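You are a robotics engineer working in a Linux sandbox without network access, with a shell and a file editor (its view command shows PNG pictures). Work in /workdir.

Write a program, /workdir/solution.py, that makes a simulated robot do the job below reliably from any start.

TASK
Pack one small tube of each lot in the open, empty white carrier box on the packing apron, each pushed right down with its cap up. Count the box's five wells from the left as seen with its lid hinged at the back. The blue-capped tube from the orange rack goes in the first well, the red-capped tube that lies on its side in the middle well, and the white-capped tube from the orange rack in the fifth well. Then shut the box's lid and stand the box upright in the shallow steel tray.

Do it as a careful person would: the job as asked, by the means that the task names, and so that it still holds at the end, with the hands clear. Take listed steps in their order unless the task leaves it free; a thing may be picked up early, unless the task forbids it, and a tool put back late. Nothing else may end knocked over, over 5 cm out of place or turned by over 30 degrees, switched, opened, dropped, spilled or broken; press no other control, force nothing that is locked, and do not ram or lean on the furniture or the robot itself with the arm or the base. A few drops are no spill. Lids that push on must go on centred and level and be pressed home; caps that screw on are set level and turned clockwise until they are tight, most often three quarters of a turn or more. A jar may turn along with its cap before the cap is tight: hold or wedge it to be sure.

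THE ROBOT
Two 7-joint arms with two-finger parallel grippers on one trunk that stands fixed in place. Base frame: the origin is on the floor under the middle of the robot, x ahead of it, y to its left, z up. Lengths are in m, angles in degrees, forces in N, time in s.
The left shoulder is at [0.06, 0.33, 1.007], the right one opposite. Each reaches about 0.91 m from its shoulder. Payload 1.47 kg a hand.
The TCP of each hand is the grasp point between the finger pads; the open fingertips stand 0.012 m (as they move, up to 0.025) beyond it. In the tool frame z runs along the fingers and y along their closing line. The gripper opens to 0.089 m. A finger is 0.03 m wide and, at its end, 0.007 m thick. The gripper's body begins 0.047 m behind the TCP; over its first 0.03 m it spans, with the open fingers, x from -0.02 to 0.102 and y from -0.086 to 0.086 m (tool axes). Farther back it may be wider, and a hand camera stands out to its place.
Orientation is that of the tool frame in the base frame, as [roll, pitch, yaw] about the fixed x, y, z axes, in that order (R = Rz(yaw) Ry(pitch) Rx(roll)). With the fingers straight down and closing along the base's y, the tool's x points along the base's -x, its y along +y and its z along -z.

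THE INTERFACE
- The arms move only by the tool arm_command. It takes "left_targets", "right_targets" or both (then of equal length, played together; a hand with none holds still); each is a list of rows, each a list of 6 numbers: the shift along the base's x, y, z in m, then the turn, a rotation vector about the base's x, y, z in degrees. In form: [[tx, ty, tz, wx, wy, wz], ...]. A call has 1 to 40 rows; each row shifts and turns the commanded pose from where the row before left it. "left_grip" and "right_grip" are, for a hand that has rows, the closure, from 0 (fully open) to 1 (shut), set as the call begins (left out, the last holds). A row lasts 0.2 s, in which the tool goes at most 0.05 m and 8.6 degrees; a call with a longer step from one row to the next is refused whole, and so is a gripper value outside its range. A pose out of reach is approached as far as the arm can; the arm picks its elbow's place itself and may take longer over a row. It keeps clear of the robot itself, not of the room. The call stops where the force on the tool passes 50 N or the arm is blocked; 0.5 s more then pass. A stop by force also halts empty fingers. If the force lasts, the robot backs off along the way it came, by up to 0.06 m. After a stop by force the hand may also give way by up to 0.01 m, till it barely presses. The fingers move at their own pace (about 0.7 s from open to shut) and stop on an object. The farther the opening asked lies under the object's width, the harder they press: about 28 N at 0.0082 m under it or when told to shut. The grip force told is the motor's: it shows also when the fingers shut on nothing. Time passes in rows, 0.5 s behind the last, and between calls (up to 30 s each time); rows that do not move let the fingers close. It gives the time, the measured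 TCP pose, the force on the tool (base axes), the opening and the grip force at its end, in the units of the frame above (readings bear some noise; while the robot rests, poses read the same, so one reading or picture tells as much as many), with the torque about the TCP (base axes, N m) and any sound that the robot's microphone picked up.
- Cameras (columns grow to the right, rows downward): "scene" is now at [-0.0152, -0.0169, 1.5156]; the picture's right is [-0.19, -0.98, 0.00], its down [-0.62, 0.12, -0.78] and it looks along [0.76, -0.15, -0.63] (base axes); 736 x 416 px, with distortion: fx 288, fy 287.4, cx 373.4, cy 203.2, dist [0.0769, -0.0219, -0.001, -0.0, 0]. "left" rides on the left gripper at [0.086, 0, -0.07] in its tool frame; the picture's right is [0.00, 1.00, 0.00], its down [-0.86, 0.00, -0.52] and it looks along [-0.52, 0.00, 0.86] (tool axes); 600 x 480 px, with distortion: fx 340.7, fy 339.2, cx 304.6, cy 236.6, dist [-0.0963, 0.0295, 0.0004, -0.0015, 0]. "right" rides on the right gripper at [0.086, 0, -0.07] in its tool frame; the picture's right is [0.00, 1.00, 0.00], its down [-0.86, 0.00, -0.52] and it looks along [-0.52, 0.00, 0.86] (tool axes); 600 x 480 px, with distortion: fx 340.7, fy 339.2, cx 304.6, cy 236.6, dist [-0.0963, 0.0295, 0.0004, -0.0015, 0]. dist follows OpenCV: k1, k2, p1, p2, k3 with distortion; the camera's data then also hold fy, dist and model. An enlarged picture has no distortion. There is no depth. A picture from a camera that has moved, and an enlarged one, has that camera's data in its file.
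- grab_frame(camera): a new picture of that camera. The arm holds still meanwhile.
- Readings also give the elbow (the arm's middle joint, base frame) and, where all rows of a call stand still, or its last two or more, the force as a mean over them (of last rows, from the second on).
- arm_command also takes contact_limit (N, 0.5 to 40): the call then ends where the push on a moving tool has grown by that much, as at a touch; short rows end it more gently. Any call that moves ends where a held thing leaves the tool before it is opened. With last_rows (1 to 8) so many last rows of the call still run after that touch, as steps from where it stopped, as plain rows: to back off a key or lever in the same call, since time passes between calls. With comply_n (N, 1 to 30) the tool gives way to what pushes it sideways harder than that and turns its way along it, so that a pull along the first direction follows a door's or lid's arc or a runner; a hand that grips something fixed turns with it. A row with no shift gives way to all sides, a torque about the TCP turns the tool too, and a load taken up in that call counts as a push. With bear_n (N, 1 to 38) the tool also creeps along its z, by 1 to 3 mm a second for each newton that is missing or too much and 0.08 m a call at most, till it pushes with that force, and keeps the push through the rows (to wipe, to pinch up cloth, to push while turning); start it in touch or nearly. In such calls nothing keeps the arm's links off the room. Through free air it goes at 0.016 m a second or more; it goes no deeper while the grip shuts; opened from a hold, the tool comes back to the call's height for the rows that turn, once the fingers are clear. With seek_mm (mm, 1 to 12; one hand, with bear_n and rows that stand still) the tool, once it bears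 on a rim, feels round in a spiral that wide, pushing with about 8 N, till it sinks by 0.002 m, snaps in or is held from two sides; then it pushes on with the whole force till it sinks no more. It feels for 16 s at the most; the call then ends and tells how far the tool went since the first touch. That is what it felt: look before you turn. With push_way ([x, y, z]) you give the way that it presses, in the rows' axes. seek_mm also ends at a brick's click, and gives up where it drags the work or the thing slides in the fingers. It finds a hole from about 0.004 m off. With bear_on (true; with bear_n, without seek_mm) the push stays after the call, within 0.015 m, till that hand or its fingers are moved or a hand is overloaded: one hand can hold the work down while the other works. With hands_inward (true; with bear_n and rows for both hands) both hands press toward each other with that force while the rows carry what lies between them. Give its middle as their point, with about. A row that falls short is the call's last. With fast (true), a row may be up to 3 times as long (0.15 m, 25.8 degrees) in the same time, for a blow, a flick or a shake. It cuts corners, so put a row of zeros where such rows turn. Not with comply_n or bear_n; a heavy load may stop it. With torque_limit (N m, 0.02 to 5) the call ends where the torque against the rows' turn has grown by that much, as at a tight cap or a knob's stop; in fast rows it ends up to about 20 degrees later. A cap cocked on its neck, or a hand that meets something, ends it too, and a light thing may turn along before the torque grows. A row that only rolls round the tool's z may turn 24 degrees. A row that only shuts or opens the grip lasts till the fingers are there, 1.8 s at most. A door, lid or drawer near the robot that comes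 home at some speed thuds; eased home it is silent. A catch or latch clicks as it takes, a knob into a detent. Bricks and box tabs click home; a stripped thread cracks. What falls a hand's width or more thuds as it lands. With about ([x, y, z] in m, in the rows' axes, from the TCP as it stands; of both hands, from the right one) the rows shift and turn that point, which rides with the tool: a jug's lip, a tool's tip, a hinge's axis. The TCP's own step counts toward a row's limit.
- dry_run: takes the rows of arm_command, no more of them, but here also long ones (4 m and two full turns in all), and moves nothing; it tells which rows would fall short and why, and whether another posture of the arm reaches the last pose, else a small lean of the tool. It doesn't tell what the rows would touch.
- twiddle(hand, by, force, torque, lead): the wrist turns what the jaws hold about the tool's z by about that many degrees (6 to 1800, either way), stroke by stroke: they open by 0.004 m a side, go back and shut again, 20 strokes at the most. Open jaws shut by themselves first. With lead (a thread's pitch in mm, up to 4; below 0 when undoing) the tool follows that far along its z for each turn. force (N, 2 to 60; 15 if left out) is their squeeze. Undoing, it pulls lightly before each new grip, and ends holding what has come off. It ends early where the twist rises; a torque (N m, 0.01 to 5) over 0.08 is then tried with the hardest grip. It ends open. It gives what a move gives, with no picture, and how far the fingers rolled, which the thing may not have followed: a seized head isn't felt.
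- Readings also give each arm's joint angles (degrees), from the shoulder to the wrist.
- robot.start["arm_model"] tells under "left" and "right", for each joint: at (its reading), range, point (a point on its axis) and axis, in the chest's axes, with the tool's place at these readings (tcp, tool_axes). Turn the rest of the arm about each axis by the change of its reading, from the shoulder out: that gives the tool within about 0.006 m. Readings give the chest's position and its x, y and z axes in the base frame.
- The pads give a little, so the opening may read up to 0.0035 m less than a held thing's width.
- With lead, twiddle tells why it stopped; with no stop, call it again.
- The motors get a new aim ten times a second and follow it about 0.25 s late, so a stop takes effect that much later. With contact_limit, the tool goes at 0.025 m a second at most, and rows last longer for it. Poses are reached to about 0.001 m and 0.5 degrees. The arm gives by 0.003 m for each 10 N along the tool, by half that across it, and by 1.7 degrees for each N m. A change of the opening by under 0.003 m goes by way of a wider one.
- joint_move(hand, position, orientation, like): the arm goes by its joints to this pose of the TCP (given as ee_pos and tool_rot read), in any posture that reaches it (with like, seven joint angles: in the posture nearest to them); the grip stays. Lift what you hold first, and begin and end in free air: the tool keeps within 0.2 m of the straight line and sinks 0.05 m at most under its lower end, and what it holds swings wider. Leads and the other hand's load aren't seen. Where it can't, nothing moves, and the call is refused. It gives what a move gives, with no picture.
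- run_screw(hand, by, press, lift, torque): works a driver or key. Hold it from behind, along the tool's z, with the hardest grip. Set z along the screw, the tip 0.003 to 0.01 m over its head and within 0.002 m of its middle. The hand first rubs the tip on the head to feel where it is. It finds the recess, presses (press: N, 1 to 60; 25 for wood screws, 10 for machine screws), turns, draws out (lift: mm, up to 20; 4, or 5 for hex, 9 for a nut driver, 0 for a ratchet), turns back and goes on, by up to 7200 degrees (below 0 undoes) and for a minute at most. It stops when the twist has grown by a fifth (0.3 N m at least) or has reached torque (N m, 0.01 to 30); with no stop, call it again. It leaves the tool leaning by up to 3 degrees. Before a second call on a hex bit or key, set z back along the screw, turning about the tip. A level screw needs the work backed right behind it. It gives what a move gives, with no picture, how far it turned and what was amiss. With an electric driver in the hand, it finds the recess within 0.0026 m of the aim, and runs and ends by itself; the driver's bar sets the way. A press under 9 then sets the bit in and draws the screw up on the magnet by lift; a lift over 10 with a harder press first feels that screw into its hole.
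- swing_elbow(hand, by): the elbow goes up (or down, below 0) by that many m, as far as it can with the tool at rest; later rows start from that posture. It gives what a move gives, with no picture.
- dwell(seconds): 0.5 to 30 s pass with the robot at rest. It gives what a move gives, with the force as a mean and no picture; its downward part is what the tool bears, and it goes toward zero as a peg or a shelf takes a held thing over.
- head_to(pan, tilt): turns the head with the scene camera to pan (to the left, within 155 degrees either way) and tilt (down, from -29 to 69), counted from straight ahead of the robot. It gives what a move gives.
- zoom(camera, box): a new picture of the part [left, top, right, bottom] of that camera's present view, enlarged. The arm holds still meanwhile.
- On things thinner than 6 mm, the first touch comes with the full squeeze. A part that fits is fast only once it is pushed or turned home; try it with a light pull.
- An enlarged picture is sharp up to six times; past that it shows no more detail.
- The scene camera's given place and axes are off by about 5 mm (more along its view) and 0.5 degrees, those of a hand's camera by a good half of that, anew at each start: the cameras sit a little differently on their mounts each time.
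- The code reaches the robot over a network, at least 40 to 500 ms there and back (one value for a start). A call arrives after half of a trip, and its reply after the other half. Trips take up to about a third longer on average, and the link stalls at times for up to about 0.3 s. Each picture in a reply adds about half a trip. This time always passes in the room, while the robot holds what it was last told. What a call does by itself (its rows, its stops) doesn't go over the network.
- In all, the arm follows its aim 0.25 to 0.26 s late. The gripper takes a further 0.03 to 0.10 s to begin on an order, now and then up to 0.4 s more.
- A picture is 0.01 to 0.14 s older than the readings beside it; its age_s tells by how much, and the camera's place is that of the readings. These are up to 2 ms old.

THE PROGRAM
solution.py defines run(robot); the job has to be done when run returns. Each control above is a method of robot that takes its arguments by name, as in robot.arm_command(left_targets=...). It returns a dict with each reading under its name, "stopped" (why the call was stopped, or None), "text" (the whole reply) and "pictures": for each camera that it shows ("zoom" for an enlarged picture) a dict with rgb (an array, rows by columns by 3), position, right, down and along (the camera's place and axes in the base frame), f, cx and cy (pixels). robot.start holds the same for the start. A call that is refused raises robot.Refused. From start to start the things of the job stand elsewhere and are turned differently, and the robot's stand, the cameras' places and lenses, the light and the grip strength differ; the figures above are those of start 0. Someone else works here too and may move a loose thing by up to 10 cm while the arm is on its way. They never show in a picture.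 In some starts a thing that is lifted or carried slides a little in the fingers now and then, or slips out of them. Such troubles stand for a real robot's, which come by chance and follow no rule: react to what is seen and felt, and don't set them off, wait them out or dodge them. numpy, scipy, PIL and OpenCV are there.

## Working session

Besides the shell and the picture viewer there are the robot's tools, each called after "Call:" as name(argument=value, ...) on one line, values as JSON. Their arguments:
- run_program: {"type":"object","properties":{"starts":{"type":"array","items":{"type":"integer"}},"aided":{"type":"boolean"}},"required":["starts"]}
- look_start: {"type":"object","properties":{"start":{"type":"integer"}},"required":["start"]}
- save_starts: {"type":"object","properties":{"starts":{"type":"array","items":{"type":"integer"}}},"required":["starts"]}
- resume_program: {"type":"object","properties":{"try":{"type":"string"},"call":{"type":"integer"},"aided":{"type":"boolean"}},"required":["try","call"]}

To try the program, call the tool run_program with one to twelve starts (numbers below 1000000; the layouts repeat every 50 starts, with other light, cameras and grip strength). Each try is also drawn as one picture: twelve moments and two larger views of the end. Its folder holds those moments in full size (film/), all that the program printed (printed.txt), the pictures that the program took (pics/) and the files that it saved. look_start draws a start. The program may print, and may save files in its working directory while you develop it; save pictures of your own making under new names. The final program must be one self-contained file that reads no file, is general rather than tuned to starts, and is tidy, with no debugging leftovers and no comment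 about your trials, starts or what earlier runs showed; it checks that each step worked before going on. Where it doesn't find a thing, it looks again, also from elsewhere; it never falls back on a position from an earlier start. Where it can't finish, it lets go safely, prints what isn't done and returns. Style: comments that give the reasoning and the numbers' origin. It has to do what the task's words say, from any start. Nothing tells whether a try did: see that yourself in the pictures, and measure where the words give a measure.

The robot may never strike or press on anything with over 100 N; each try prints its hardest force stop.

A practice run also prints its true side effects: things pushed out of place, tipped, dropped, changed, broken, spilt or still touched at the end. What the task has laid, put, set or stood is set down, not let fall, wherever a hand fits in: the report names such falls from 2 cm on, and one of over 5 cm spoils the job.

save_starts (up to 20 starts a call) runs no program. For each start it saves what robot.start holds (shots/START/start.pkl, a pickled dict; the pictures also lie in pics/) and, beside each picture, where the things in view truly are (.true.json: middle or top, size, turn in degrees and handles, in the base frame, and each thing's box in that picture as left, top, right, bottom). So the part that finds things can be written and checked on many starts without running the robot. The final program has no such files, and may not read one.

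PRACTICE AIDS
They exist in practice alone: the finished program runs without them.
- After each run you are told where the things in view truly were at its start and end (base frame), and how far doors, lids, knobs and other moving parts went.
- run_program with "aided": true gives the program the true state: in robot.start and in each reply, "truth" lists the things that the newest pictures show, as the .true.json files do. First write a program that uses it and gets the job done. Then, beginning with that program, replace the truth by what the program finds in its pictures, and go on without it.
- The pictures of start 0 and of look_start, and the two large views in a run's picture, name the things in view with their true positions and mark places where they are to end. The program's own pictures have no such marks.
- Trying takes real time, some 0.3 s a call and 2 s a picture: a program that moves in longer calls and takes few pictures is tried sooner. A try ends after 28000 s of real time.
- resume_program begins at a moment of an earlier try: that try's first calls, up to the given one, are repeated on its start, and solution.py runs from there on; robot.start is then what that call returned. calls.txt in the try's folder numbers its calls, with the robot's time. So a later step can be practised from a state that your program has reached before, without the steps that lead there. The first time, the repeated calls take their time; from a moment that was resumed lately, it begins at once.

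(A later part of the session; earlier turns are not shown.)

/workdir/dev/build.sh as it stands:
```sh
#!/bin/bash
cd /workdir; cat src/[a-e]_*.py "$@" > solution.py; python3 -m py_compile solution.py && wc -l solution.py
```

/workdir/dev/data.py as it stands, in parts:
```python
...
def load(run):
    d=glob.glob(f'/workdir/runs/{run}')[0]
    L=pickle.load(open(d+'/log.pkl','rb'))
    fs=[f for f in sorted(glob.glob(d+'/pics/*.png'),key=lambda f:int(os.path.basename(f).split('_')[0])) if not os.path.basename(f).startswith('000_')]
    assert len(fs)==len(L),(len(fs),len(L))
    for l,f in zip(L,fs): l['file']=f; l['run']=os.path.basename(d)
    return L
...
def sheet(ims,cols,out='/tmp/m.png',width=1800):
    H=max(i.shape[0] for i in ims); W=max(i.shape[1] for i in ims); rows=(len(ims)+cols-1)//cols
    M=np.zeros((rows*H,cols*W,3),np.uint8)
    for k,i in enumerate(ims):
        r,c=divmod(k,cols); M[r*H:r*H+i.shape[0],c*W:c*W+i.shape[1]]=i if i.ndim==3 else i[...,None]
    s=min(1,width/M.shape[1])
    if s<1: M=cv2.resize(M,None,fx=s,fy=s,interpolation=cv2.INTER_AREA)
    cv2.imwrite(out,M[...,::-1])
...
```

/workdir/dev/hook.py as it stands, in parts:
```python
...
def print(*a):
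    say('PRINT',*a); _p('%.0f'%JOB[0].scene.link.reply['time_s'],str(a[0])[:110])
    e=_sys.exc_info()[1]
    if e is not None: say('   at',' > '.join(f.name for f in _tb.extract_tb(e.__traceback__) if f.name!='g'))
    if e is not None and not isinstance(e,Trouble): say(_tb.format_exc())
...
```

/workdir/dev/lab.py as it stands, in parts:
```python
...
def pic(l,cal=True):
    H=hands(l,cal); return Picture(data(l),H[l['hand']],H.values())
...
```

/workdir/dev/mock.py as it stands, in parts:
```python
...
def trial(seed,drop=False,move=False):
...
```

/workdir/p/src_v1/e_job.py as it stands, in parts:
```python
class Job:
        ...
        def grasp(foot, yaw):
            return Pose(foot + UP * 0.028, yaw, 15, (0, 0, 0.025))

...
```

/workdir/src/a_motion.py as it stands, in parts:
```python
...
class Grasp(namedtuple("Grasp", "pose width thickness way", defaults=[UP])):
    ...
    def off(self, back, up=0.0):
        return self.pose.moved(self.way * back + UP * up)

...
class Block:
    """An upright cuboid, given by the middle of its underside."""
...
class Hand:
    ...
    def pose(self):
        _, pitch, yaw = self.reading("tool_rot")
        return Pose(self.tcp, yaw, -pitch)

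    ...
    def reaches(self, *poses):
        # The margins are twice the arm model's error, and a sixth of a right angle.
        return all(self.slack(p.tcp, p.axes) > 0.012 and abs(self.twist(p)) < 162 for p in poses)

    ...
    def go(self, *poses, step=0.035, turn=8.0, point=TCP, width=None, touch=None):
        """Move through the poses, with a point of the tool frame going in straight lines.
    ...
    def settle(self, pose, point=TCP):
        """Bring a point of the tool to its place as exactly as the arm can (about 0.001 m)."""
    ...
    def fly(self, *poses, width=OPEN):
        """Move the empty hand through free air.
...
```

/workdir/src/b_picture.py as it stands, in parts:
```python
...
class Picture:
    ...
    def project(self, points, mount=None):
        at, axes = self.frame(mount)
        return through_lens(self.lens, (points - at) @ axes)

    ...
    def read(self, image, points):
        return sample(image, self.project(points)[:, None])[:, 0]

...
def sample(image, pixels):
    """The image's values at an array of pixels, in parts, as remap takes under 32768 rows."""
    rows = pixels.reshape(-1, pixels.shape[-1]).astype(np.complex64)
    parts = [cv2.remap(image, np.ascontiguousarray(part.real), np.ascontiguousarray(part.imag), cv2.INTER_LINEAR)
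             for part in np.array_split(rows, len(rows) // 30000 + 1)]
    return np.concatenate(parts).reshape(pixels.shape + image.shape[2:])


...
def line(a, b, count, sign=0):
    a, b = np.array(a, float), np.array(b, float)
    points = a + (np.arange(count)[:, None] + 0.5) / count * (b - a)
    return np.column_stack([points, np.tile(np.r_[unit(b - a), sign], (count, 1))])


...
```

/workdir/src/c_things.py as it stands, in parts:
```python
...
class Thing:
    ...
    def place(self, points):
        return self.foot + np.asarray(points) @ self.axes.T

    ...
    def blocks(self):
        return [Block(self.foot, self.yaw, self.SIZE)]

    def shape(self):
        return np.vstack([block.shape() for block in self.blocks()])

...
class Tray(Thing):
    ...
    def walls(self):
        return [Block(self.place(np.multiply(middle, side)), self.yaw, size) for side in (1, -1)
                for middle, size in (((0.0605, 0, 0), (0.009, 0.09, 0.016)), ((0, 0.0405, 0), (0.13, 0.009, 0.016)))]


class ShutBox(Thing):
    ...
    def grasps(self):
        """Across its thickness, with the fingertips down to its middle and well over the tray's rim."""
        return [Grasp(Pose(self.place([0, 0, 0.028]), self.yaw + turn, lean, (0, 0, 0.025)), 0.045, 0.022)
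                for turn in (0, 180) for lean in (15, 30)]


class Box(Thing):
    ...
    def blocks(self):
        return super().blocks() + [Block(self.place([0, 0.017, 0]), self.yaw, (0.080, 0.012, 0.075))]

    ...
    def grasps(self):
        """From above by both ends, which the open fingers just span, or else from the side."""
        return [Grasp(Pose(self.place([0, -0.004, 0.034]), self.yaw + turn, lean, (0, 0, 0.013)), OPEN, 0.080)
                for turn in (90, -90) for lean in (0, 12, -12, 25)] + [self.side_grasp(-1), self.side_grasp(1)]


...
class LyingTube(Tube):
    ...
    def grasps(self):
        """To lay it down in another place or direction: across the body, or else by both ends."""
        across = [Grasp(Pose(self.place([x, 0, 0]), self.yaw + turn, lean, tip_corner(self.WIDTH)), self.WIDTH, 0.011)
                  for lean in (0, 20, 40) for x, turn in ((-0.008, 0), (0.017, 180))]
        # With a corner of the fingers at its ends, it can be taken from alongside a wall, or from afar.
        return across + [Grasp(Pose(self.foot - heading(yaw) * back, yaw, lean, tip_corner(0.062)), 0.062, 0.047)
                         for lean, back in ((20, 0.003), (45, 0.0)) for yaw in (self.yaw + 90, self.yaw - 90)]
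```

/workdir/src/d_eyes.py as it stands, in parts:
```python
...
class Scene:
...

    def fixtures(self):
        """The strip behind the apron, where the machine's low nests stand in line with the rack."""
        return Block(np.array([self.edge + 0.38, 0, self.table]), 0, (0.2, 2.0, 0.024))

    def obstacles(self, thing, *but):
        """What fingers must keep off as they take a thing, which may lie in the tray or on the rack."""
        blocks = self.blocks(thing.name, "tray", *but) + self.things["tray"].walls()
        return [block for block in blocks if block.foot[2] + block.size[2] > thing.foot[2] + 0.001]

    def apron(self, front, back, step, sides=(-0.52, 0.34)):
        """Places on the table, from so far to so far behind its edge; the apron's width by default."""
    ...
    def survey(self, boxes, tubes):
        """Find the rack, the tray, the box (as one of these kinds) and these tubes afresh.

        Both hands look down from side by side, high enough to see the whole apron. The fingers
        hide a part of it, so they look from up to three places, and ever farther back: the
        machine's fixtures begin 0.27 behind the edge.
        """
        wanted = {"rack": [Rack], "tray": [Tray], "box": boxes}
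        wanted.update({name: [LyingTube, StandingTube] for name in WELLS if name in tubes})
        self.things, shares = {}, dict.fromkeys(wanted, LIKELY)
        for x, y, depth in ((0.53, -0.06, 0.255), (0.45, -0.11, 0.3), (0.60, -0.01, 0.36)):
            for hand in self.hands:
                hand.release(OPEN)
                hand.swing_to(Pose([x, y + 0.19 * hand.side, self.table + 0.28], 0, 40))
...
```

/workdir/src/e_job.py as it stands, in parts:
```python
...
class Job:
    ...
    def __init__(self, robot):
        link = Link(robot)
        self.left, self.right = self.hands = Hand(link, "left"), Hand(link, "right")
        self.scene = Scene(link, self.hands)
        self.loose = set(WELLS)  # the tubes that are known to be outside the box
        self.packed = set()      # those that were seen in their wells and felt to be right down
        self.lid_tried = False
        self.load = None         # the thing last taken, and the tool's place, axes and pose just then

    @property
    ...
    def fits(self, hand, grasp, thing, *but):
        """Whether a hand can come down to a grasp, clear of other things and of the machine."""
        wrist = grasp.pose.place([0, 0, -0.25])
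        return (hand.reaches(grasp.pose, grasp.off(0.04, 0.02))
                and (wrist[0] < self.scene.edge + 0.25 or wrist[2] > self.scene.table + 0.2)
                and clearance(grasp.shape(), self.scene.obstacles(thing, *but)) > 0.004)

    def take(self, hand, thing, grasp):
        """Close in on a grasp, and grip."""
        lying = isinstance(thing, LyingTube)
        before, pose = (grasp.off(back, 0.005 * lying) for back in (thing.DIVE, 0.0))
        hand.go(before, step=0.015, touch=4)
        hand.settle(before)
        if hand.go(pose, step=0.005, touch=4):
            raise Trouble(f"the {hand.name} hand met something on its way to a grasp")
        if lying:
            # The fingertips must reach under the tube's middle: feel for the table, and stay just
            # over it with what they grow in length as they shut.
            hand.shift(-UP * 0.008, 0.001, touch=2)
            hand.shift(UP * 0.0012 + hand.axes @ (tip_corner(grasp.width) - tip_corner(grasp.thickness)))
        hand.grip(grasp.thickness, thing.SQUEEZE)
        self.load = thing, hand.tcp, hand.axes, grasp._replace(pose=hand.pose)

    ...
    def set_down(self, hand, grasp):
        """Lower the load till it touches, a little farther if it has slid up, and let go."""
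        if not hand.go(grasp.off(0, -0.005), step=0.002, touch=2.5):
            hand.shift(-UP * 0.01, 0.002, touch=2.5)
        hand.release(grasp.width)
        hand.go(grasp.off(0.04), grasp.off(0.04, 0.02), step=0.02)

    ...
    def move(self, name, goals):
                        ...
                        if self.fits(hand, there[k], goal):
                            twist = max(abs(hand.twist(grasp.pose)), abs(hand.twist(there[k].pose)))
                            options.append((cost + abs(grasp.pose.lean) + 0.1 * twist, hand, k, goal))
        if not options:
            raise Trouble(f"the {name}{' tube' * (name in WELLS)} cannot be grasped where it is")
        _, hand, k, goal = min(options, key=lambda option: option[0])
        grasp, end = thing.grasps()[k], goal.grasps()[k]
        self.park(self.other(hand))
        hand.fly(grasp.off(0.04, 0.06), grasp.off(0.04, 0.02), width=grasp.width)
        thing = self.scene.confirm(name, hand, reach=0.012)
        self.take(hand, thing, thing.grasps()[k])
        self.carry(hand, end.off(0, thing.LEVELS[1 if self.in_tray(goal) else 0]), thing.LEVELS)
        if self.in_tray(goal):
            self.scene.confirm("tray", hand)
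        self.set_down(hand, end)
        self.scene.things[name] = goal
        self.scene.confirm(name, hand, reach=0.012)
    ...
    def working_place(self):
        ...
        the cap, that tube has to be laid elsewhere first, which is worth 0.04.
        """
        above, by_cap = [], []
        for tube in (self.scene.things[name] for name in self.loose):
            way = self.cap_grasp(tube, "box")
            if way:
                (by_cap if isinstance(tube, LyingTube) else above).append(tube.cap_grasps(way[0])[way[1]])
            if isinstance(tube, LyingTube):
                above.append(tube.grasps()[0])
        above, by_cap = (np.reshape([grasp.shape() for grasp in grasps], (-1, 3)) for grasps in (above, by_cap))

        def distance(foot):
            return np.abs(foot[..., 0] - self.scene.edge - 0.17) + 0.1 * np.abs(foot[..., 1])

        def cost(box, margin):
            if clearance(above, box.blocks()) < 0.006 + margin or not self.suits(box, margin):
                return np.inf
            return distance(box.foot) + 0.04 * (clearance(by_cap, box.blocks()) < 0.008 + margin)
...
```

View /workdir/runs/017_start19/film.png

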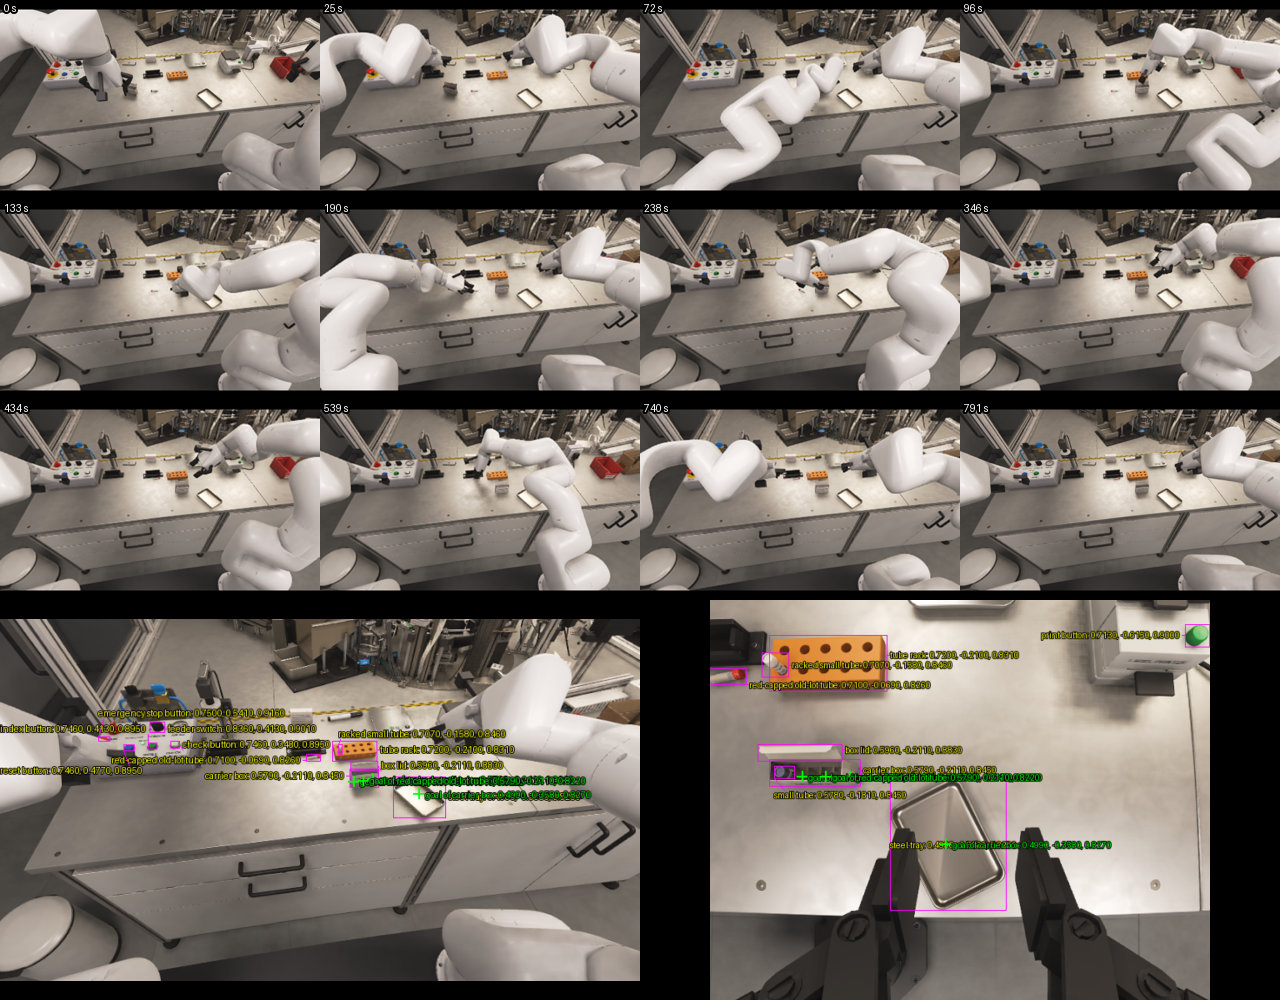

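```bash
cd /workdir && python3 - <<'E'
def sub(f,a,b):
    s=open(f).read(); assert s.count(a)==1,(f,a,s.count(a)); open(f,'w').write(s.replace(a,b))
f='src/e_job.py'
sub(f,"hand.fly(grasp.off(0.04, 0.06), grasp.off(0.04, 0.02), width=grasp.width)","hand.fly(grasp.off(0.04, 0.06), width=grasp.width)  # high enough to see over the lid")
sub(f,"hand.go(grasp.off(0.04), grasp.off(0.04, 0.02), step=0.02)","hand.go(grasp.off(0.04), grasp.off(0.04, 0.06), step=0.02)")
sub(f,"hand.reaches(grasp.pose, grasp.off(0.04, 0.02))","hand.reaches(grasp.pose, grasp.off(0.04, 0.06))")
sub(f,'''        hand.go(before, step=0.015, touch=4)
        hand.settle(before)
        if hand.go(pose, step=0.005, touch=4):
            raise''','''        met = hand.go(grasp.off(0.04), before, step=0.015, touch=4)
        if not met:
            hand.settle(before)
        if met or hand.go(pose, step=0.005, touch=4):
            self.barred.append(grasp.pose)
            raise''')
sub(f,'''        self.lid_tried = False
''','''        self.lid_tried = False
        self.barred = []         # grasps at which the hand met something unseen
''')
sub(f,'''                and (wrist[0] <''','''                and not any(np.linalg.norm(wrist - pose.place([0, 0, -0.25])) < 0.03 for pose in self.barred)
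                and (wrist[0] <''')
sub('src/c_things.py',"for lean, back in ((20, 0.003), (45, 0.0)) for yaw","for lean, back in ((20, 0.003), (45, 0), (65, -0.002)) for yaw")
sub('src/d_eyes.py','''    def fixtures(self):
        """The strip behind the apron, where the machine's low nests stand in line with the rack."""
        return Block(np.array([self.edge + 0.38, 0, self.table]), 0, (0.2, 2.0, 0.024))
''','''    def fixtures(self, front=0.0):
        """The strip behind the apron (and behind that x), where the machine's low nests stand."""
        return Block(np.array([max(front, self.edge + 0.28) + 0.1, 0, self.table]), 0, (0.2, 2.0, 0.024))
''')
sub('src/d_eyes.py','''        blocks = self.blocks(thing.name, "tray", *but) + self.things["tray"].walls()
''','''        blocks = self.blocks(thing.name, "tray", *but) + self.things["tray"].walls()
        if thing.foot[2] < self.table + 0.002:
            blocks.append(self.fixtures(thing.shape()[:, 0].max() + 0.005))
''')
E
python3 - <<'E'
import json,glob
for k in (0,19):
    for f in glob.glob(f'/workdir/shots/{k}/pics/*scene*.true.json')+glob.glob(f'/workdir/shots/{k}/*scene*.true.json'):
        d=json.load(open(f)); d=d if isinstance(d,list) else d.get('things',d)
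        for t in d: print(k,t['name'],t.get('centre',t.get('top')),t.get('size'))
    break
E
```

```text
0 small tube [0.807, -0.136, 0.846] [0.013, 0.013, 0.047]
0 first well of the carrier box in dial pocket 4 [0.713, 0.134, 0.822] [0.012, 0.012]
0 racked small tube [0.807, -0.058, 0.846] [0.013, 0.013, 0.047]
0 last well of the carrier box in dial pocket 4 [0.719, 0.194, 0.822] [0.012, 0.012]
0 red-capped old-lot tube [0.703, 0.053, 0.826] [0.013, 0.013, 0.047]
0 middle well of the carrier box in dial pocket 4 [0.716, 0.164, 0.822] [0.012, 0.012]
0 box lid [0.699, 0.166, 0.883] None
0 carrier box [0.716, 0.164, 0.845] [0.08, 0.022, 0.051]
0 steel tray [0.719, -0.347, 0.828] [0.13, 0.09, 0.016]
```

```bash
cd /workdir && grep -h "touch" runs/01[57]_start*/say.txt | awk '{print $4, $6}' | sort | uniq -c | awk '{printf "%s:%s(%s) ", $2,$3,$1}'; echo; for r in 2 5 7; do echo == $r; grep -h "UNWIND\|SET_DOWN\|bottom\|took" runs/017_start$r/say.txt | cut -c1-170; done
```

```text
insert:0.9069(1) insert:0.9108(3) lower:0.8574(1) press:0.8972(4) press:0.8973(5) press:0.8974(8) press:0.8975(4) press:0.8976(1) set_down:0.8458(2) set_down:0.8522(1) set_down:0.8535(1) set_down:0.8650(1) set_down:0.8667(1) set_down:0.8670(3) set_down:0.8674(1) set_down:0.8678(1) set_down:0.8680(2) set_down:0.8682(1) set_down:0.8687(1) set_down:0.8760(1) set_down:0.8761(1) set_down:0.8762(1) set_down:0.8764(2) set_down:0.8774(1) set_down:0.8780(1) set_down:0.8866(1) shut_lid:0.8988(1) shut_lid:0.8989(1) shut_lid:0.8990(2) shut_lid:0.8991(1) shut_lid:0.8992(1) shut_lid:0.8994(1) take:0.8447(2) take:0.8449(1) take:0.8453(3) take:0.8454(2) take:0.8455(1) take:0.8456(3) take:0.8674(1) take:0.8675(1) take:0.8677(2) take:0.8679(1) take:0.8682(1) take:0.8683(2) take:0.8685(1) take:0.8686(2) take:0.8687(1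) 
== 2
  83.7    took left box opening 0.0216 yaw 56 lean 55 twist 80
  97.1    SET_DOWN left [0.631, -0.112, 0.852] yaw -90 lean 55 twist -52 [70.2, 79.8, -80.3, 85.4, 132.6, 95.9, -104.8]
 160.7    took right blue opening 0.0128 yaw 3 lean 30 twist -8
 180.9 bottom [-15.57   0.06  58.16] change [-0.29  0.4   0.04]
 247.4    took left red opening 0.0124 yaw -96 lean 60 twist -71
 269.7 bottom [ 6.94  0.29 58.1 ] change [-0.16  0.6   1.11]
 326.6    took right box opening 0.0782 yaw -0 lean 12 twist -17
 331.4    SET_DOWN right [0.674, 0.0, 0.867] yaw 0 lean 12 twist -28 [19.0, 43.6, 16.2, 74.1, -21.3, 54.5, 41.1]
 363.0    took right white opening 0.0130 yaw 9 lean 30 twist -8
 381.2 bottom [-15.1    0.22  58.36] change [-0.23  0.26 -0.08]
 442.7    took left box opening 0.0217 yaw -88 lean 55 twist -64
 497.3    took right box opening 0.0217 yaw 91 lean 15 twist 63
 509.3    SET_DOWN right [0.628, -0.406, 0.876] yaw 54 lean 15 twist 61 [-19.9, 18.6, 8.7, 105.0, 14.1, 51.3, -74.0]
== 5
  75.2    took left box opening 0.0796 yaw -48 lean 0 twist -26
  82.5    SET_DOWN left [0.632, 0.04, 0.867] yaw -180 lean 0 twist -153 [8.7, 41.4, 26.1, 77.1, -18.5, 65.6, -143.1]
 139.6    took right blue opening 0.0127 yaw -0 lean 30 twist -8
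 158.9 bottom [-15.88   0.22  55.48] change [ 0.42 -0.11 -0.27]
 212.2    took right red opening 0.0100 yaw -96 lean 0 twist -121
 221.6    SET_DOWN right [0.674, -0.113, 0.844] yaw 90 lean 0 twist 71 [-15.4, 57.8, 59.4, 72.8, -48.7, 75.1, -47.5]
 249.8    took right red opening 0.0127 yaw 90 lean 60 twist 74
 268.6 bottom [ 8.39  0.38 57.25] change [ 0.1  -0.38  0.05]
 317.8    took right white opening 0.0129 yaw 6 lean 30 twist -8
 335.2 bottom [-16.54   0.96  56.44] change [-0.48 -0.95 -0.3 ]
 381.4    took left box opening 0.0215 yaw -91 lean 55 twist -68
 432.1    took left box opening 0.0216 yaw -91 lean 15 twist -65
 438.6    SET_DOWN left [0.557, -0.083, 0.876] yaw -82 lean 15 twist -43 [35.9, 29.4, 1.2, 89.8, 12.5, 51.0, -52.2]
== 7
 133.2    took left box opening 0.0796 yaw 108 lean -12 twist 126
 140.6    SET_DOWN left [0.579, 0.04, 0.867] yaw 0 lean -12 twist 29 [26.6, 38.2, 0.8, 76.7, 5.2, 75.8, 25.3]
 245.9    took left box opening 0.0783 yaw -0 lean 12 twist 29
 250.2    SET_DOWN left [0.654, -0.1, 0.867] yaw 0 lean 12 twist 36 [42.5, 54.5, -9.1, 54.0, 0.2, 62.0, 37.8]
 306.5    took right blue opening 0.0127 yaw 6 lean 30 twist -8
 323.4 bottom [-14.48   0.18  57.62] change [-0.08  0.25  0.32]
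 374.6    took left red opening 0.0126 yaw -95 lean 60 twist -74
 392.7 bottom [ 8.09  0.59 58.18] change [ 0.22 -0.15  0.01]
 441.8    took right box opening 0.0782 yaw -1 lean 12 twist -22
 444.9    SET_DOWN right [0.674, 0.0, 0.867] yaw 0 lean 12 twist -28 [17.4, 44.6, 18.8, 72.5, -23.4, 55.9, 42.2]
 467.3    took right white opening 0.0123 yaw 12 lean 30 twist -8
 482.8 bottom [-14.86   0.9   58.42] change [-0.5   0.48  0.73]
 498.2 bottom [-14.95   1.05  58.26] change [-0.1   0.14 -0.16]
 543.5    took left box opening 0.0211 yaw -90 lean 55 twist -66
 584.2    took right box opening 0.0216 yaw 89 lean 15 twist 62
 593.0    SET_DOWN right [0.725, -0.264, 0.876] yaw 340 lean 15 twist -26 [12.3, 31.9, -6.0, 87.1, -5.5, 47.7, 31.2]
```

```bash
cd /workdir && dev/build.sh dev/hook.py && (timeout 570 python3 dev/mock.py 0 20 > /tmp/a.txt 2>&1 & timeout 570 python3 dev/mock.py 0 20 -m > /tmp/b.txt 2>&1; wait); cut -c1-420 /tmp/a.txt /tmp/b.txt
```

```text
1560 solution.py
20 ok, 0 failed
5 FAIL e=0.46 bL bR | 0.17,0.05 near 0.13  ['MOVED red d=0.252 [ 0.712 -0.026  0.82 ]', 'Trouble: the red tube cannot be grasped where it is'] cpu 10
18 FAIL e=0.46 bL bR | 0.17,0.10 near 0.12  ['MOVED red d=0.266 [ 0.726 -0.011  0.82 ]', 'Trouble: the red tube cannot be grasped where it is'] cpu 7
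18 ok, 2 failed
```

```bash
cd /workdir && cat > /tmp/t.py <<'E'
exec(open('/workdir/dev/lab.py').read())
L=load('017_start19')
ls=[l for l in L if l['tag']=='survey' and 'dist' in l['cam']]
print(len(ls))
ims=[]
for l in ls[6:8]+ls[4:6]:
    p=pic(l,False)
    X,Y=np.meshgrid(np.arange(0.41+0.46,0.40,-0.001),np.arange(0.42,-0.66,-0.001),indexing='ij')
    P=np.stack([X,Y,0*X+0.82],-1)
    im=sample(np.ascontiguousarray(p.lens['rgb']),p.project(P)); m=sample(p.clear,p.project(P))
    ims.append((im,m))
out=np.zeros_like(ims[0][0])
ys=np.arange(0.42,-0.66,-0.001)
out=np.where((ys>-0.1)[None,:,None],ims[0][0],ims[1][0]).copy()
for d in (0.1,0.2,0.27,0.3,0.35): cv2.line(out,(0,int((0.46-d)*1000)),(1080,int((0.46-d)*1000)),(0,255,0),1); cv2.putText(out,str(d),(0,int((0.46-d)*1000)),0,0.5,(0,255,0),1)
for y in np.arange(-0.6,0.41,0.1): cv2.putText(out,'%.1f'%y,(int((0.42-y)*1000)-10,460),0,0.5,(0,255,0),1)
sheet([cv2.resize(out,None,fx=1.4,fy=1.4)],1)
E
python3 /tmp/t.py
```

```text
28
```

View /tmp/m.png

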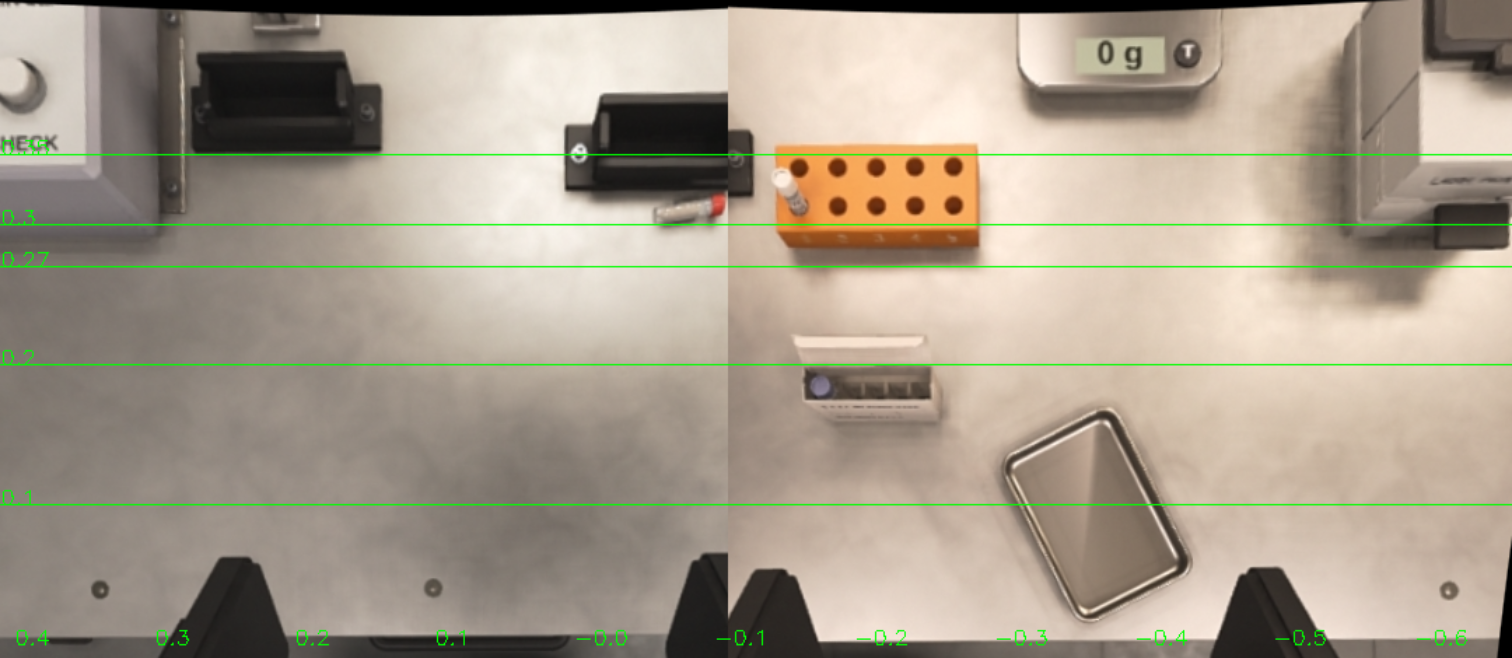

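```bash
cd /workdir && python3 - <<'E'
def sub(f,a,b):
    s=open(f).read(); assert s.count(a)==1,(f,a,s.count(a)); open(f,'w').write(s.replace(a,b))
sub('src/d_eyes.py','''"""The strip behind the apron (and behind that x), where the machine's low nests stand."""
        return Block(np.array([max(front, self.edge + 0.28)''','''"""The strip where the machine's low nests stand: from 0.31 behind the edge, or from that x."""
        return Block(np.array([max(front, self.edge + 0.31)''')
sub('src/d_eyes.py',"machine's fixtures begin 0.27 behind the edge.","machine's fixtures begin 0.29 behind the edge.")
sub('src/e_job.py','''                above.append(tube.grasps()[0])
''','''                above += [grasp for grasp in tube.grasps()
                          if any(self.fits(hand, grasp, tube, "box") for hand in self.hands)][:1]
''')
E
dev/build.sh dev/hook.py; cat > /tmp/t.py <<'E'
import sys
sys.argv=['x','-v']
exec(open('/workdir/dev/mock.py').read().split("if __name__")[0])
trial(5,False,True); trial(18,False,True); trial(7,False,True)
E
python3 /tmp/t.py
```

```text
1561 solution.py
5 ok e=0.46 bL bR rL rL wR bL | 0.17,0.05 near 0.09  ['MOVED red d=0.252 [ 0.712 -0.026  0.82 ]'] cpu 7
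18 ok e=0.46 bL bR rR rR wR bR | 0.17,0.10 near 0.12  ['MOVED red d=0.266 [ 0.726 -0.011  0.82 ]'] cpu 7
7 FAIL e=0.51 bL bL bR bR | 0.17,-0.04 near 0.12  ['MOVED red d=0.231 [ 0.741 -0.026  0.82 ]', 'Trouble: the red tube cannot be grasped where it is'] cpu 8
```

Call:
run_program(starts=[1,4,19,17], aided=true)

```text
start 1: the program ran to its end; ended at 614 s after 479 calls; force stops 0; side effects: none; picture: runs/020_start1/film.png
truly, at the start (base frame, m): small tube middle [0.757, -0.186, 0.846], turned -90.0 degrees; first well of the carrier box in dial pocket 4 top [0.645, 0.098, 0.822], turned -1.0 degrees; racked small tube middle [0.757, -0.108, 0.846], turned -90.0 degrees; last well of the carrier box in dial pocket 4 top [0.705, 0.096, 0.822], turned -1.0 degrees; red-capped old-lot tube middle [0.653, 0.003, 0.826], turned 0.0 degrees; middle well of the carrier box in dial pocket 4 top [0.675, 0.097, 0.822], turned -1.0 degrees; box lid middle [0.675, 0.114, 0.883], turned to 120.0 degrees (shut 0.0, open 115.0); carrier box middle [0.675, 0.097, 0.845], turned -1.0 degrees; steel tray middle [0.577, -0.357, 0.828], turned -107.0 degrees
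truly, at the end (base frame, m): small tube middle [0.597, -0.128, 0.826], turned -47.0 degrees; first well of the carrier box in dial pocket 4 top [0.625, -0.131, 0.822], turned -90.0 degrees; racked small tube middle [0.757, -0.108, 0.846], turned -90.0 degrees; last well of the carrier box in dial pocket 4 top [0.625, -0.191, 0.822], turned -90.0 degrees; red-capped old-lot tube middle [0.653, 0.003, 0.826], turned 0.0 degrees; middle well of the carrier box in dial pocket 4 top [0.625, -0.161, 0.822], turned -90.0 degrees; box lid middle [0.642, -0.161, 0.883], turned to 123.7 degrees (shut 0.0, open 115.0); carrier box middle [0.625, -0.161, 0.845], turned -90.0 degrees; steel tray middle [0.577, -0.357, 0.828], turned -107.0 degrees; check button middle [0.795, 0.399, 0.895], slid to -0.0 (shut 0.0, open 0.004); index button middle [0.795, 0.463, 0.895], slid to -0.0 (shut 0.0, open 0.004); print button middle [0.763, -0.565, 0.9], slid to -0.0 (shut 0.0, open 0.004); reset button middle [0.795, 0.527, 0.895], slid to -0.0 (shut 0.0, open 0.004); label printer middle [0.801, -0.535, 0.857], turned -90.0 degrees; printer lid middle [0.841, -0.535, 0.902], turned to -0.0 degrees (shut 0.0, open 105.0); tube rack middle [0.77, -0.16, 0.831], turned -90.0 degrees
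truly, parts that move: box lid turns from 0 (shut) to 115 (open) degrees: 120 at the start, 120 to 123.7 on the way, 123.7 at the end; top drawer slides from 0 (shut) to 340 (open) mm: 0 at the start, 0 to 0 on the way, 0 at the end; check scale tare button slides from 0 (shut) to 2 (open) mm: -0 at the start, -0 to -0 on the way, -0 at the end; print button slides from 0 (shut) to 4 (open) mm: -0 at the start, -0 to -0 on the way, -0 at the end; check button slides from 0 (shut) to 4 (open) mm: -0 at the start, -0 to -0 on the way, -0 at the end; printer lid turns from 0 (shut) to 105 (open) degrees: -0 at the start, -0 to -0 on the way, -0 at the end; box lid turns from 0 (shut) to 115 (open) degrees: 120 at the start, 120 to 120.1 on the way, 120.1 at the end; box lid turns from 0 (shut) to 115 (open) degrees: -0 at the start, -0 to -0 on the way, -0 at the end
62 Trouble: the left hand did not get where it was sent
143 Trouble: the left hand did not get where it was sent
224 Trouble: the left hand did not get where it was sent
321 Trouble: the left hand did not get where it was sent
328 Trouble: the left hand lost what it held
394 Trouble: the box is not seen where it should be
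457 Trouble: the right hand lost what it held
458 Trouble: the left arm was stopped: stopped in row 1 (right hand): the held thing left the tool; the commanded 
540 Trouble: the box is not seen where it should be
610 Trouble: the box is not seen where it should be
614 Not done: the blue-capped tube is not packed; the red-capped tube is not packed; the white-capped tube is not

start 4: the program ran to its end; ended at 754 s after 487 calls; force stops 0; side effects: none; picture: runs/020_start4/film.png
truly, at the start (base frame, m): small tube middle [0.807, -0.186, 0.846], turned -90.0 degrees; first well of the carrier box in dial pocket 4 top [0.689, 0.065, 0.822], turned 17.0 degrees; racked small tube middle [0.807, -0.108, 0.846], turned -90.0 degrees; last well of the carrier box in dial pocket 4 top [0.747, 0.083, 0.822], turned 17.0 degrees; red-capped old-lot tube middle [0.703, 0.003, 0.826], turned 0.0 degrees; middle well of the carrier box in dial pocket 4 top [0.718, 0.074, 0.822], turned 17.0 degrees; box lid middle [0.713, 0.09, 0.883], turned to 120.0 degrees (shut 0.0, open 115.0); carrier box middle [0.718, 0.074, 0.845], turned 17.0 degrees; steel tray middle [0.567, -0.182, 0.828], turned -81.0 degrees
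truly, at the end (base frame, m): small tube middle [0.807, -0.186, 0.846], turned -90.0 degrees; first well of the carrier box in dial pocket 4 top [0.689, 0.076, 0.822], turned 3.0 degrees; racked small tube middle [0.807, -0.108, 0.846], turned -90.0 degrees; last well of the carrier box in dial pocket 4 top [0.749, 0.079, 0.822], turned 3.0 degrees; red-capped old-lot tube middle [0.703, 0.003, 0.826], turned 0.0 degrees; middle well of the carrier box in dial pocket 4 top [0.719, 0.078, 0.822], turned 3.0 degrees; box lid middle [0.718, 0.096, 0.882], turned to 128.6 degrees (shut 0.0, open 115.0); carrier box middle [0.719, 0.078, 0.845], turned 3.0 degrees; steel tray middle [0.567, -0.182, 0.828], turned -81.0 degrees; check button middle [0.846, 0.398, 0.895], slid to -0.0 (shut 0.0, open 0.004); index button middle [0.846, 0.463, 0.895], slid to -0.0 (shut 0.0, open 0.004); print button middle [0.813, -0.565, 0.9], slid to -0.0 (shut 0.0, open 0.004); reset button middle [0.846, 0.527, 0.895], slid to -0.0 (shut 0.0, open 0.004); emergency stop button middle [0.85, 0.591, 0.916], slid to 0.0 (shut 0.0, open 0.007); label printer middle [0.851, -0.535, 0.857], turned -90.0 degrees; tube rack middle [0.82, -0.16, 0.831], turned -90.0 degrees
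truly, parts that move: box lid turns from 0 (shut) to 115 (open) degrees: 120 at the start, 120 to 128.6 on the way, 128.6 at the end; print button slides from 0 (shut) to 4 (open) mm: -0 at the start, -0 to -0 on the way, -0 at the end; printer lid turns from 0 (shut) to 105 (open) degrees: -0 at the start, -0 to -0 on the way, -0 at the end; box lid turns from 0 (shut) to 115 (open) degrees: 120 at the start, 120 to 120 on the way, 120 at the end; top drawer slides from 0 (shut) to 340 (open) mm: 0 at the start, 0 to 0 on the way, 0 at the end; check button slides from 0 (shut) to 4 (open) mm: -0 at the start, -0 to -0 on the way, -0 at the end; box lid turns from 0 (shut) to 115 (open) degrees: -0 at the start, -0 to -0 on the way, -0 at the end; index button slides from 0 (shut) to 4 (open) mm: -0 at the start, -0 to -0 on the way, -0 at the end
66 Trouble: the left hand did not get where it was sent
155 Trouble: the left hand did not get where it was sent
164 Trouble: the left hand lost what it held
256 Trouble: the left hand did not get where it was sent
368 Trouble: the left hand did not get where it was sent
464 Trouble: the left hand did not get where it was sent
550 Trouble: the left hand did not get where it was sent
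641 Trouble: the left hand did not get where it was sent
730 Trouble: the left hand did not get where it was sent
754 Not done: the blue-capped tube is not packed; the red-capped tube is not packed; the white-capped tube is not

start 19: the program ran to its end; ended at 442 s after 311 calls; force stops 0; side effects: none; picture: runs/020_start19/film.png
truly, at the start (base frame, m): small tube middle [0.707, -0.236, 0.846], turned -90.0 degrees; first well of the carrier box in dial pocket 4 top [0.623, 0.126, 0.822], turned -115.0 degrees; racked small tube middle [0.707, -0.158, 0.846], turned -90.0 degrees; last well of the carrier box in dial pocket 4 top [0.598, 0.072, 0.822], turned -115.0 degrees; red-capped old-lot tube middle [0.603, -0.047, 0.826], turned 0.0 degrees; middle well of the carrier box in dial pocket 4 top [0.61, 0.099, 0.822], turned -115.0 degrees; box lid middle [0.625, 0.092, 0.883], turned to 120.0 degrees (shut 0.0, open 115.0); carrier box middle [0.61, 0.099, 0.845], turned -115.0 degrees; steel tray middle [0.499, -0.358, 0.828], turned 27.0 degrees; print button middle [0.713, -0.615, 0.9], slid to -0.0 (shut 0.0, open 0.004)
truly, at the end (base frame, m): small tube middle [0.53, -0.342, 0.849], turned -154.0 degrees; first well of the carrier box in dial pocket 4 top [0.529, -0.343, 0.826], turned -153.0 degrees; last well of the carrier box in dial pocket 4 top [0.476, -0.37, 0.826], turned -153.0 degrees; red-capped old-lot tube middle [0.502, -0.357, 0.849], turned -74.0 degrees; middle well of the carrier box in dial pocket 4 top [0.502, -0.356, 0.826], turned -153.0 degrees; box lid middle [0.502, -0.354, 0.875], turned to 0.0 degrees (shut 0.0, open 115.0); carrier box middle [0.502, -0.356, 0.849], turned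 -153.0 degrees; steel tray middle [0.499, -0.358, 0.828], turned 27.0 degrees; check button middle [0.746, 0.348, 0.895], slid to -0.0 (shut 0.0, open 0.004); index button middle [0.746, 0.413, 0.895], slid to -0.0 (shut 0.0, open 0.004); reset button middle [0.746, 0.477, 0.895], slid to -0.0 (shut 0.0, open 0.004); emergency stop button middle [0.75, 0.541, 0.916], slid to 0.0 (shut 0.0, open 0.007); print button middle [0.713, -0.615, 0.9], slid to -0.0 (shut 0.0, open 0.004); tube rack middle [0.72, -0.21, 0.831], turned -90.0 degrees; feeder switch middle [0.836, 0.413, 0.901], turned to 0.0 degrees (shut 0.0, open 90.0); gauge needle middle [0.839, 0.347, 0.895], turned to 162.0 degrees (shut 0.0, open 270.0)
truly, parts that move: box lid turns from 0 (shut) to 115 (open) degrees: 120 at the start, -0 to 120.5 on the way, 0 at the end; print button slides from 0 (shut) to 4 (open) mm: -0 at the start, -0 to -0 on the way, -0 at the end; index button slides from 0 (shut) to 4 (open) mm: -0 at the start, -0 to -0 on the way, -0 at the end; top drawer slides from 0 (shut) to 340 (open) mm: 0 at the start, 0 to 0 on the way, 0 at the end; check scale tare button slides from 0 (shut) to 2 (open) mm: -0 at the start, -0 to -0 on the way, -0 at the end; check button slides from 0 (shut) to 4 (open) mm: -0 at the start, -0 to -0 on the way, -0 at the end; gauge needle turns from 0 (shut) to 270 (open) degrees: 162 at the start, 162 to 162 on the way, 162 at the end; printer lid turns from 0 (shut) to 105 (open) degrees: -0 at the start, -0 to -0 on the way, -0 at the end
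293 Trouble: the left hand did not get where it was sent
442 Done: the three tubes are packed, and the shut box stands in the tray.

start 17: the program ran to its end; ended at 816 s after 457 calls; force stops 0; side effects: none; picture: runs/020_start17/film.png
truly, at the start (base frame, m): small tube middle [0.757, -0.136, 0.846], turned -90.0 degrees; first well of the carrier box in dial pocket 4 top [0.636, 0.106, 0.822], turned 30.0 degrees; racked small tube middle [0.757, -0.058, 0.846], turned -90.0 degrees; last well of the carrier box in dial pocket 4 top [0.688, 0.136, 0.822], turned 30.0 degrees; red-capped old-lot tube middle [0.653, 0.053, 0.826], turned 0.0 degrees; middle well of the carrier box in dial pocket 4 top [0.662, 0.121, 0.822], turned 30.0 degrees; box lid middle [0.654, 0.136, 0.883], turned to 120.0 degrees (shut 0.0, open 115.0); carrier box middle [0.662, 0.121, 0.845], turned 30.0 degrees; steel tray middle [0.59, -0.084, 0.828], turned -27.0 degrees
truly, at the end (base frame, m): small tube middle [0.557, -0.16, 0.849], turned -45.0 degrees; first well of the carrier box in dial pocket 4 top [0.557, -0.16, 0.826], turned -24.0 degrees; racked small tube middle [0.612, -0.184, 0.849], turned 14.0 degrees; last well of the carrier box in dial pocket 4 top [0.612, -0.185, 0.826], turned -24.0 degrees; red-capped old-lot tube middle [0.585, -0.172, 0.849], turned 53.0 degrees; middle well of the carrier box in dial pocket 4 top [0.585, -0.172, 0.826], turned -24.0 degrees; box lid middle [0.584, -0.174, 0.875], turned to 0.0 degrees (shut 0.0, open 115.0); carrier box middle [0.585, -0.172, 0.849], turned -24.0 degrees; steel tray middle [0.585, -0.172, 0.828], turned -24.0 degrees; print button middle [0.763, -0.515, 0.9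], slid to -0.0 (shut 0.0, open 0.004); check button middle [0.795, 0.449, 0.895], slid to -0.0 (shut 0.0, open 0.004); index button middle [0.795, 0.513, 0.895], slid to -0.0 (shut 0.0, open 0.004); label printer middle [0.801, -0.485, 0.857], turned -90.0 degrees; printer lid middle [0.841, -0.485, 0.902], turned to -0.0 degrees (shut 0.0, open 105.0); feeder switch middle [0.886, 0.513, 0.901], turned to 0.0 degrees (shut 0.0, open 90.0); tube rack middle [0.77, -0.111, 0.831], turned -90.0 degrees
truly, parts that move: box lid turns from 0 (shut) to 115 (open) degrees: 120 at the start, -0 to 120.1 on the way, 0 at the end; print button slides from 0 (shut) to 4 (open) mm: -0 at the start, -0 to -0 on the way, -0 at the end; check scale tare button slides from 0 (shut) to 2 (open) mm: -0 at the start, -0 to -0 on the way, -0 at the end; printer lid turns from 0 (shut) to 105 (open) degrees: -0 at the start, -0 to -0 on the way, -0 at the end; box lid turns from 0 (shut) to 115 (open) degrees: 120 at the start, 120 to 120 on the way, 120 at the end; top drawer slides from 0 (shut) to 340 (open) mm: 0 at the start, 0 to 0 on the way, 0 at the end; box lid turns from 0 (shut) to 115 (open) degrees: -0 at the start, -0 to -0 on the way, -0 at the end; check button slides from 0 (shut) to 4 (open) mm: -0 at the start, -0 to -0 on the way, -0 at the end
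377 Trouble: the right hand lost what it held
378 Trouble: the left arm was stopped: stopped in row 1 (right hand): the held thing left the tool; the commanded 
463 Trouble: the right hand lost what it held
816 Done: the three tubes are packed, and the shut box stands in the tray.
```

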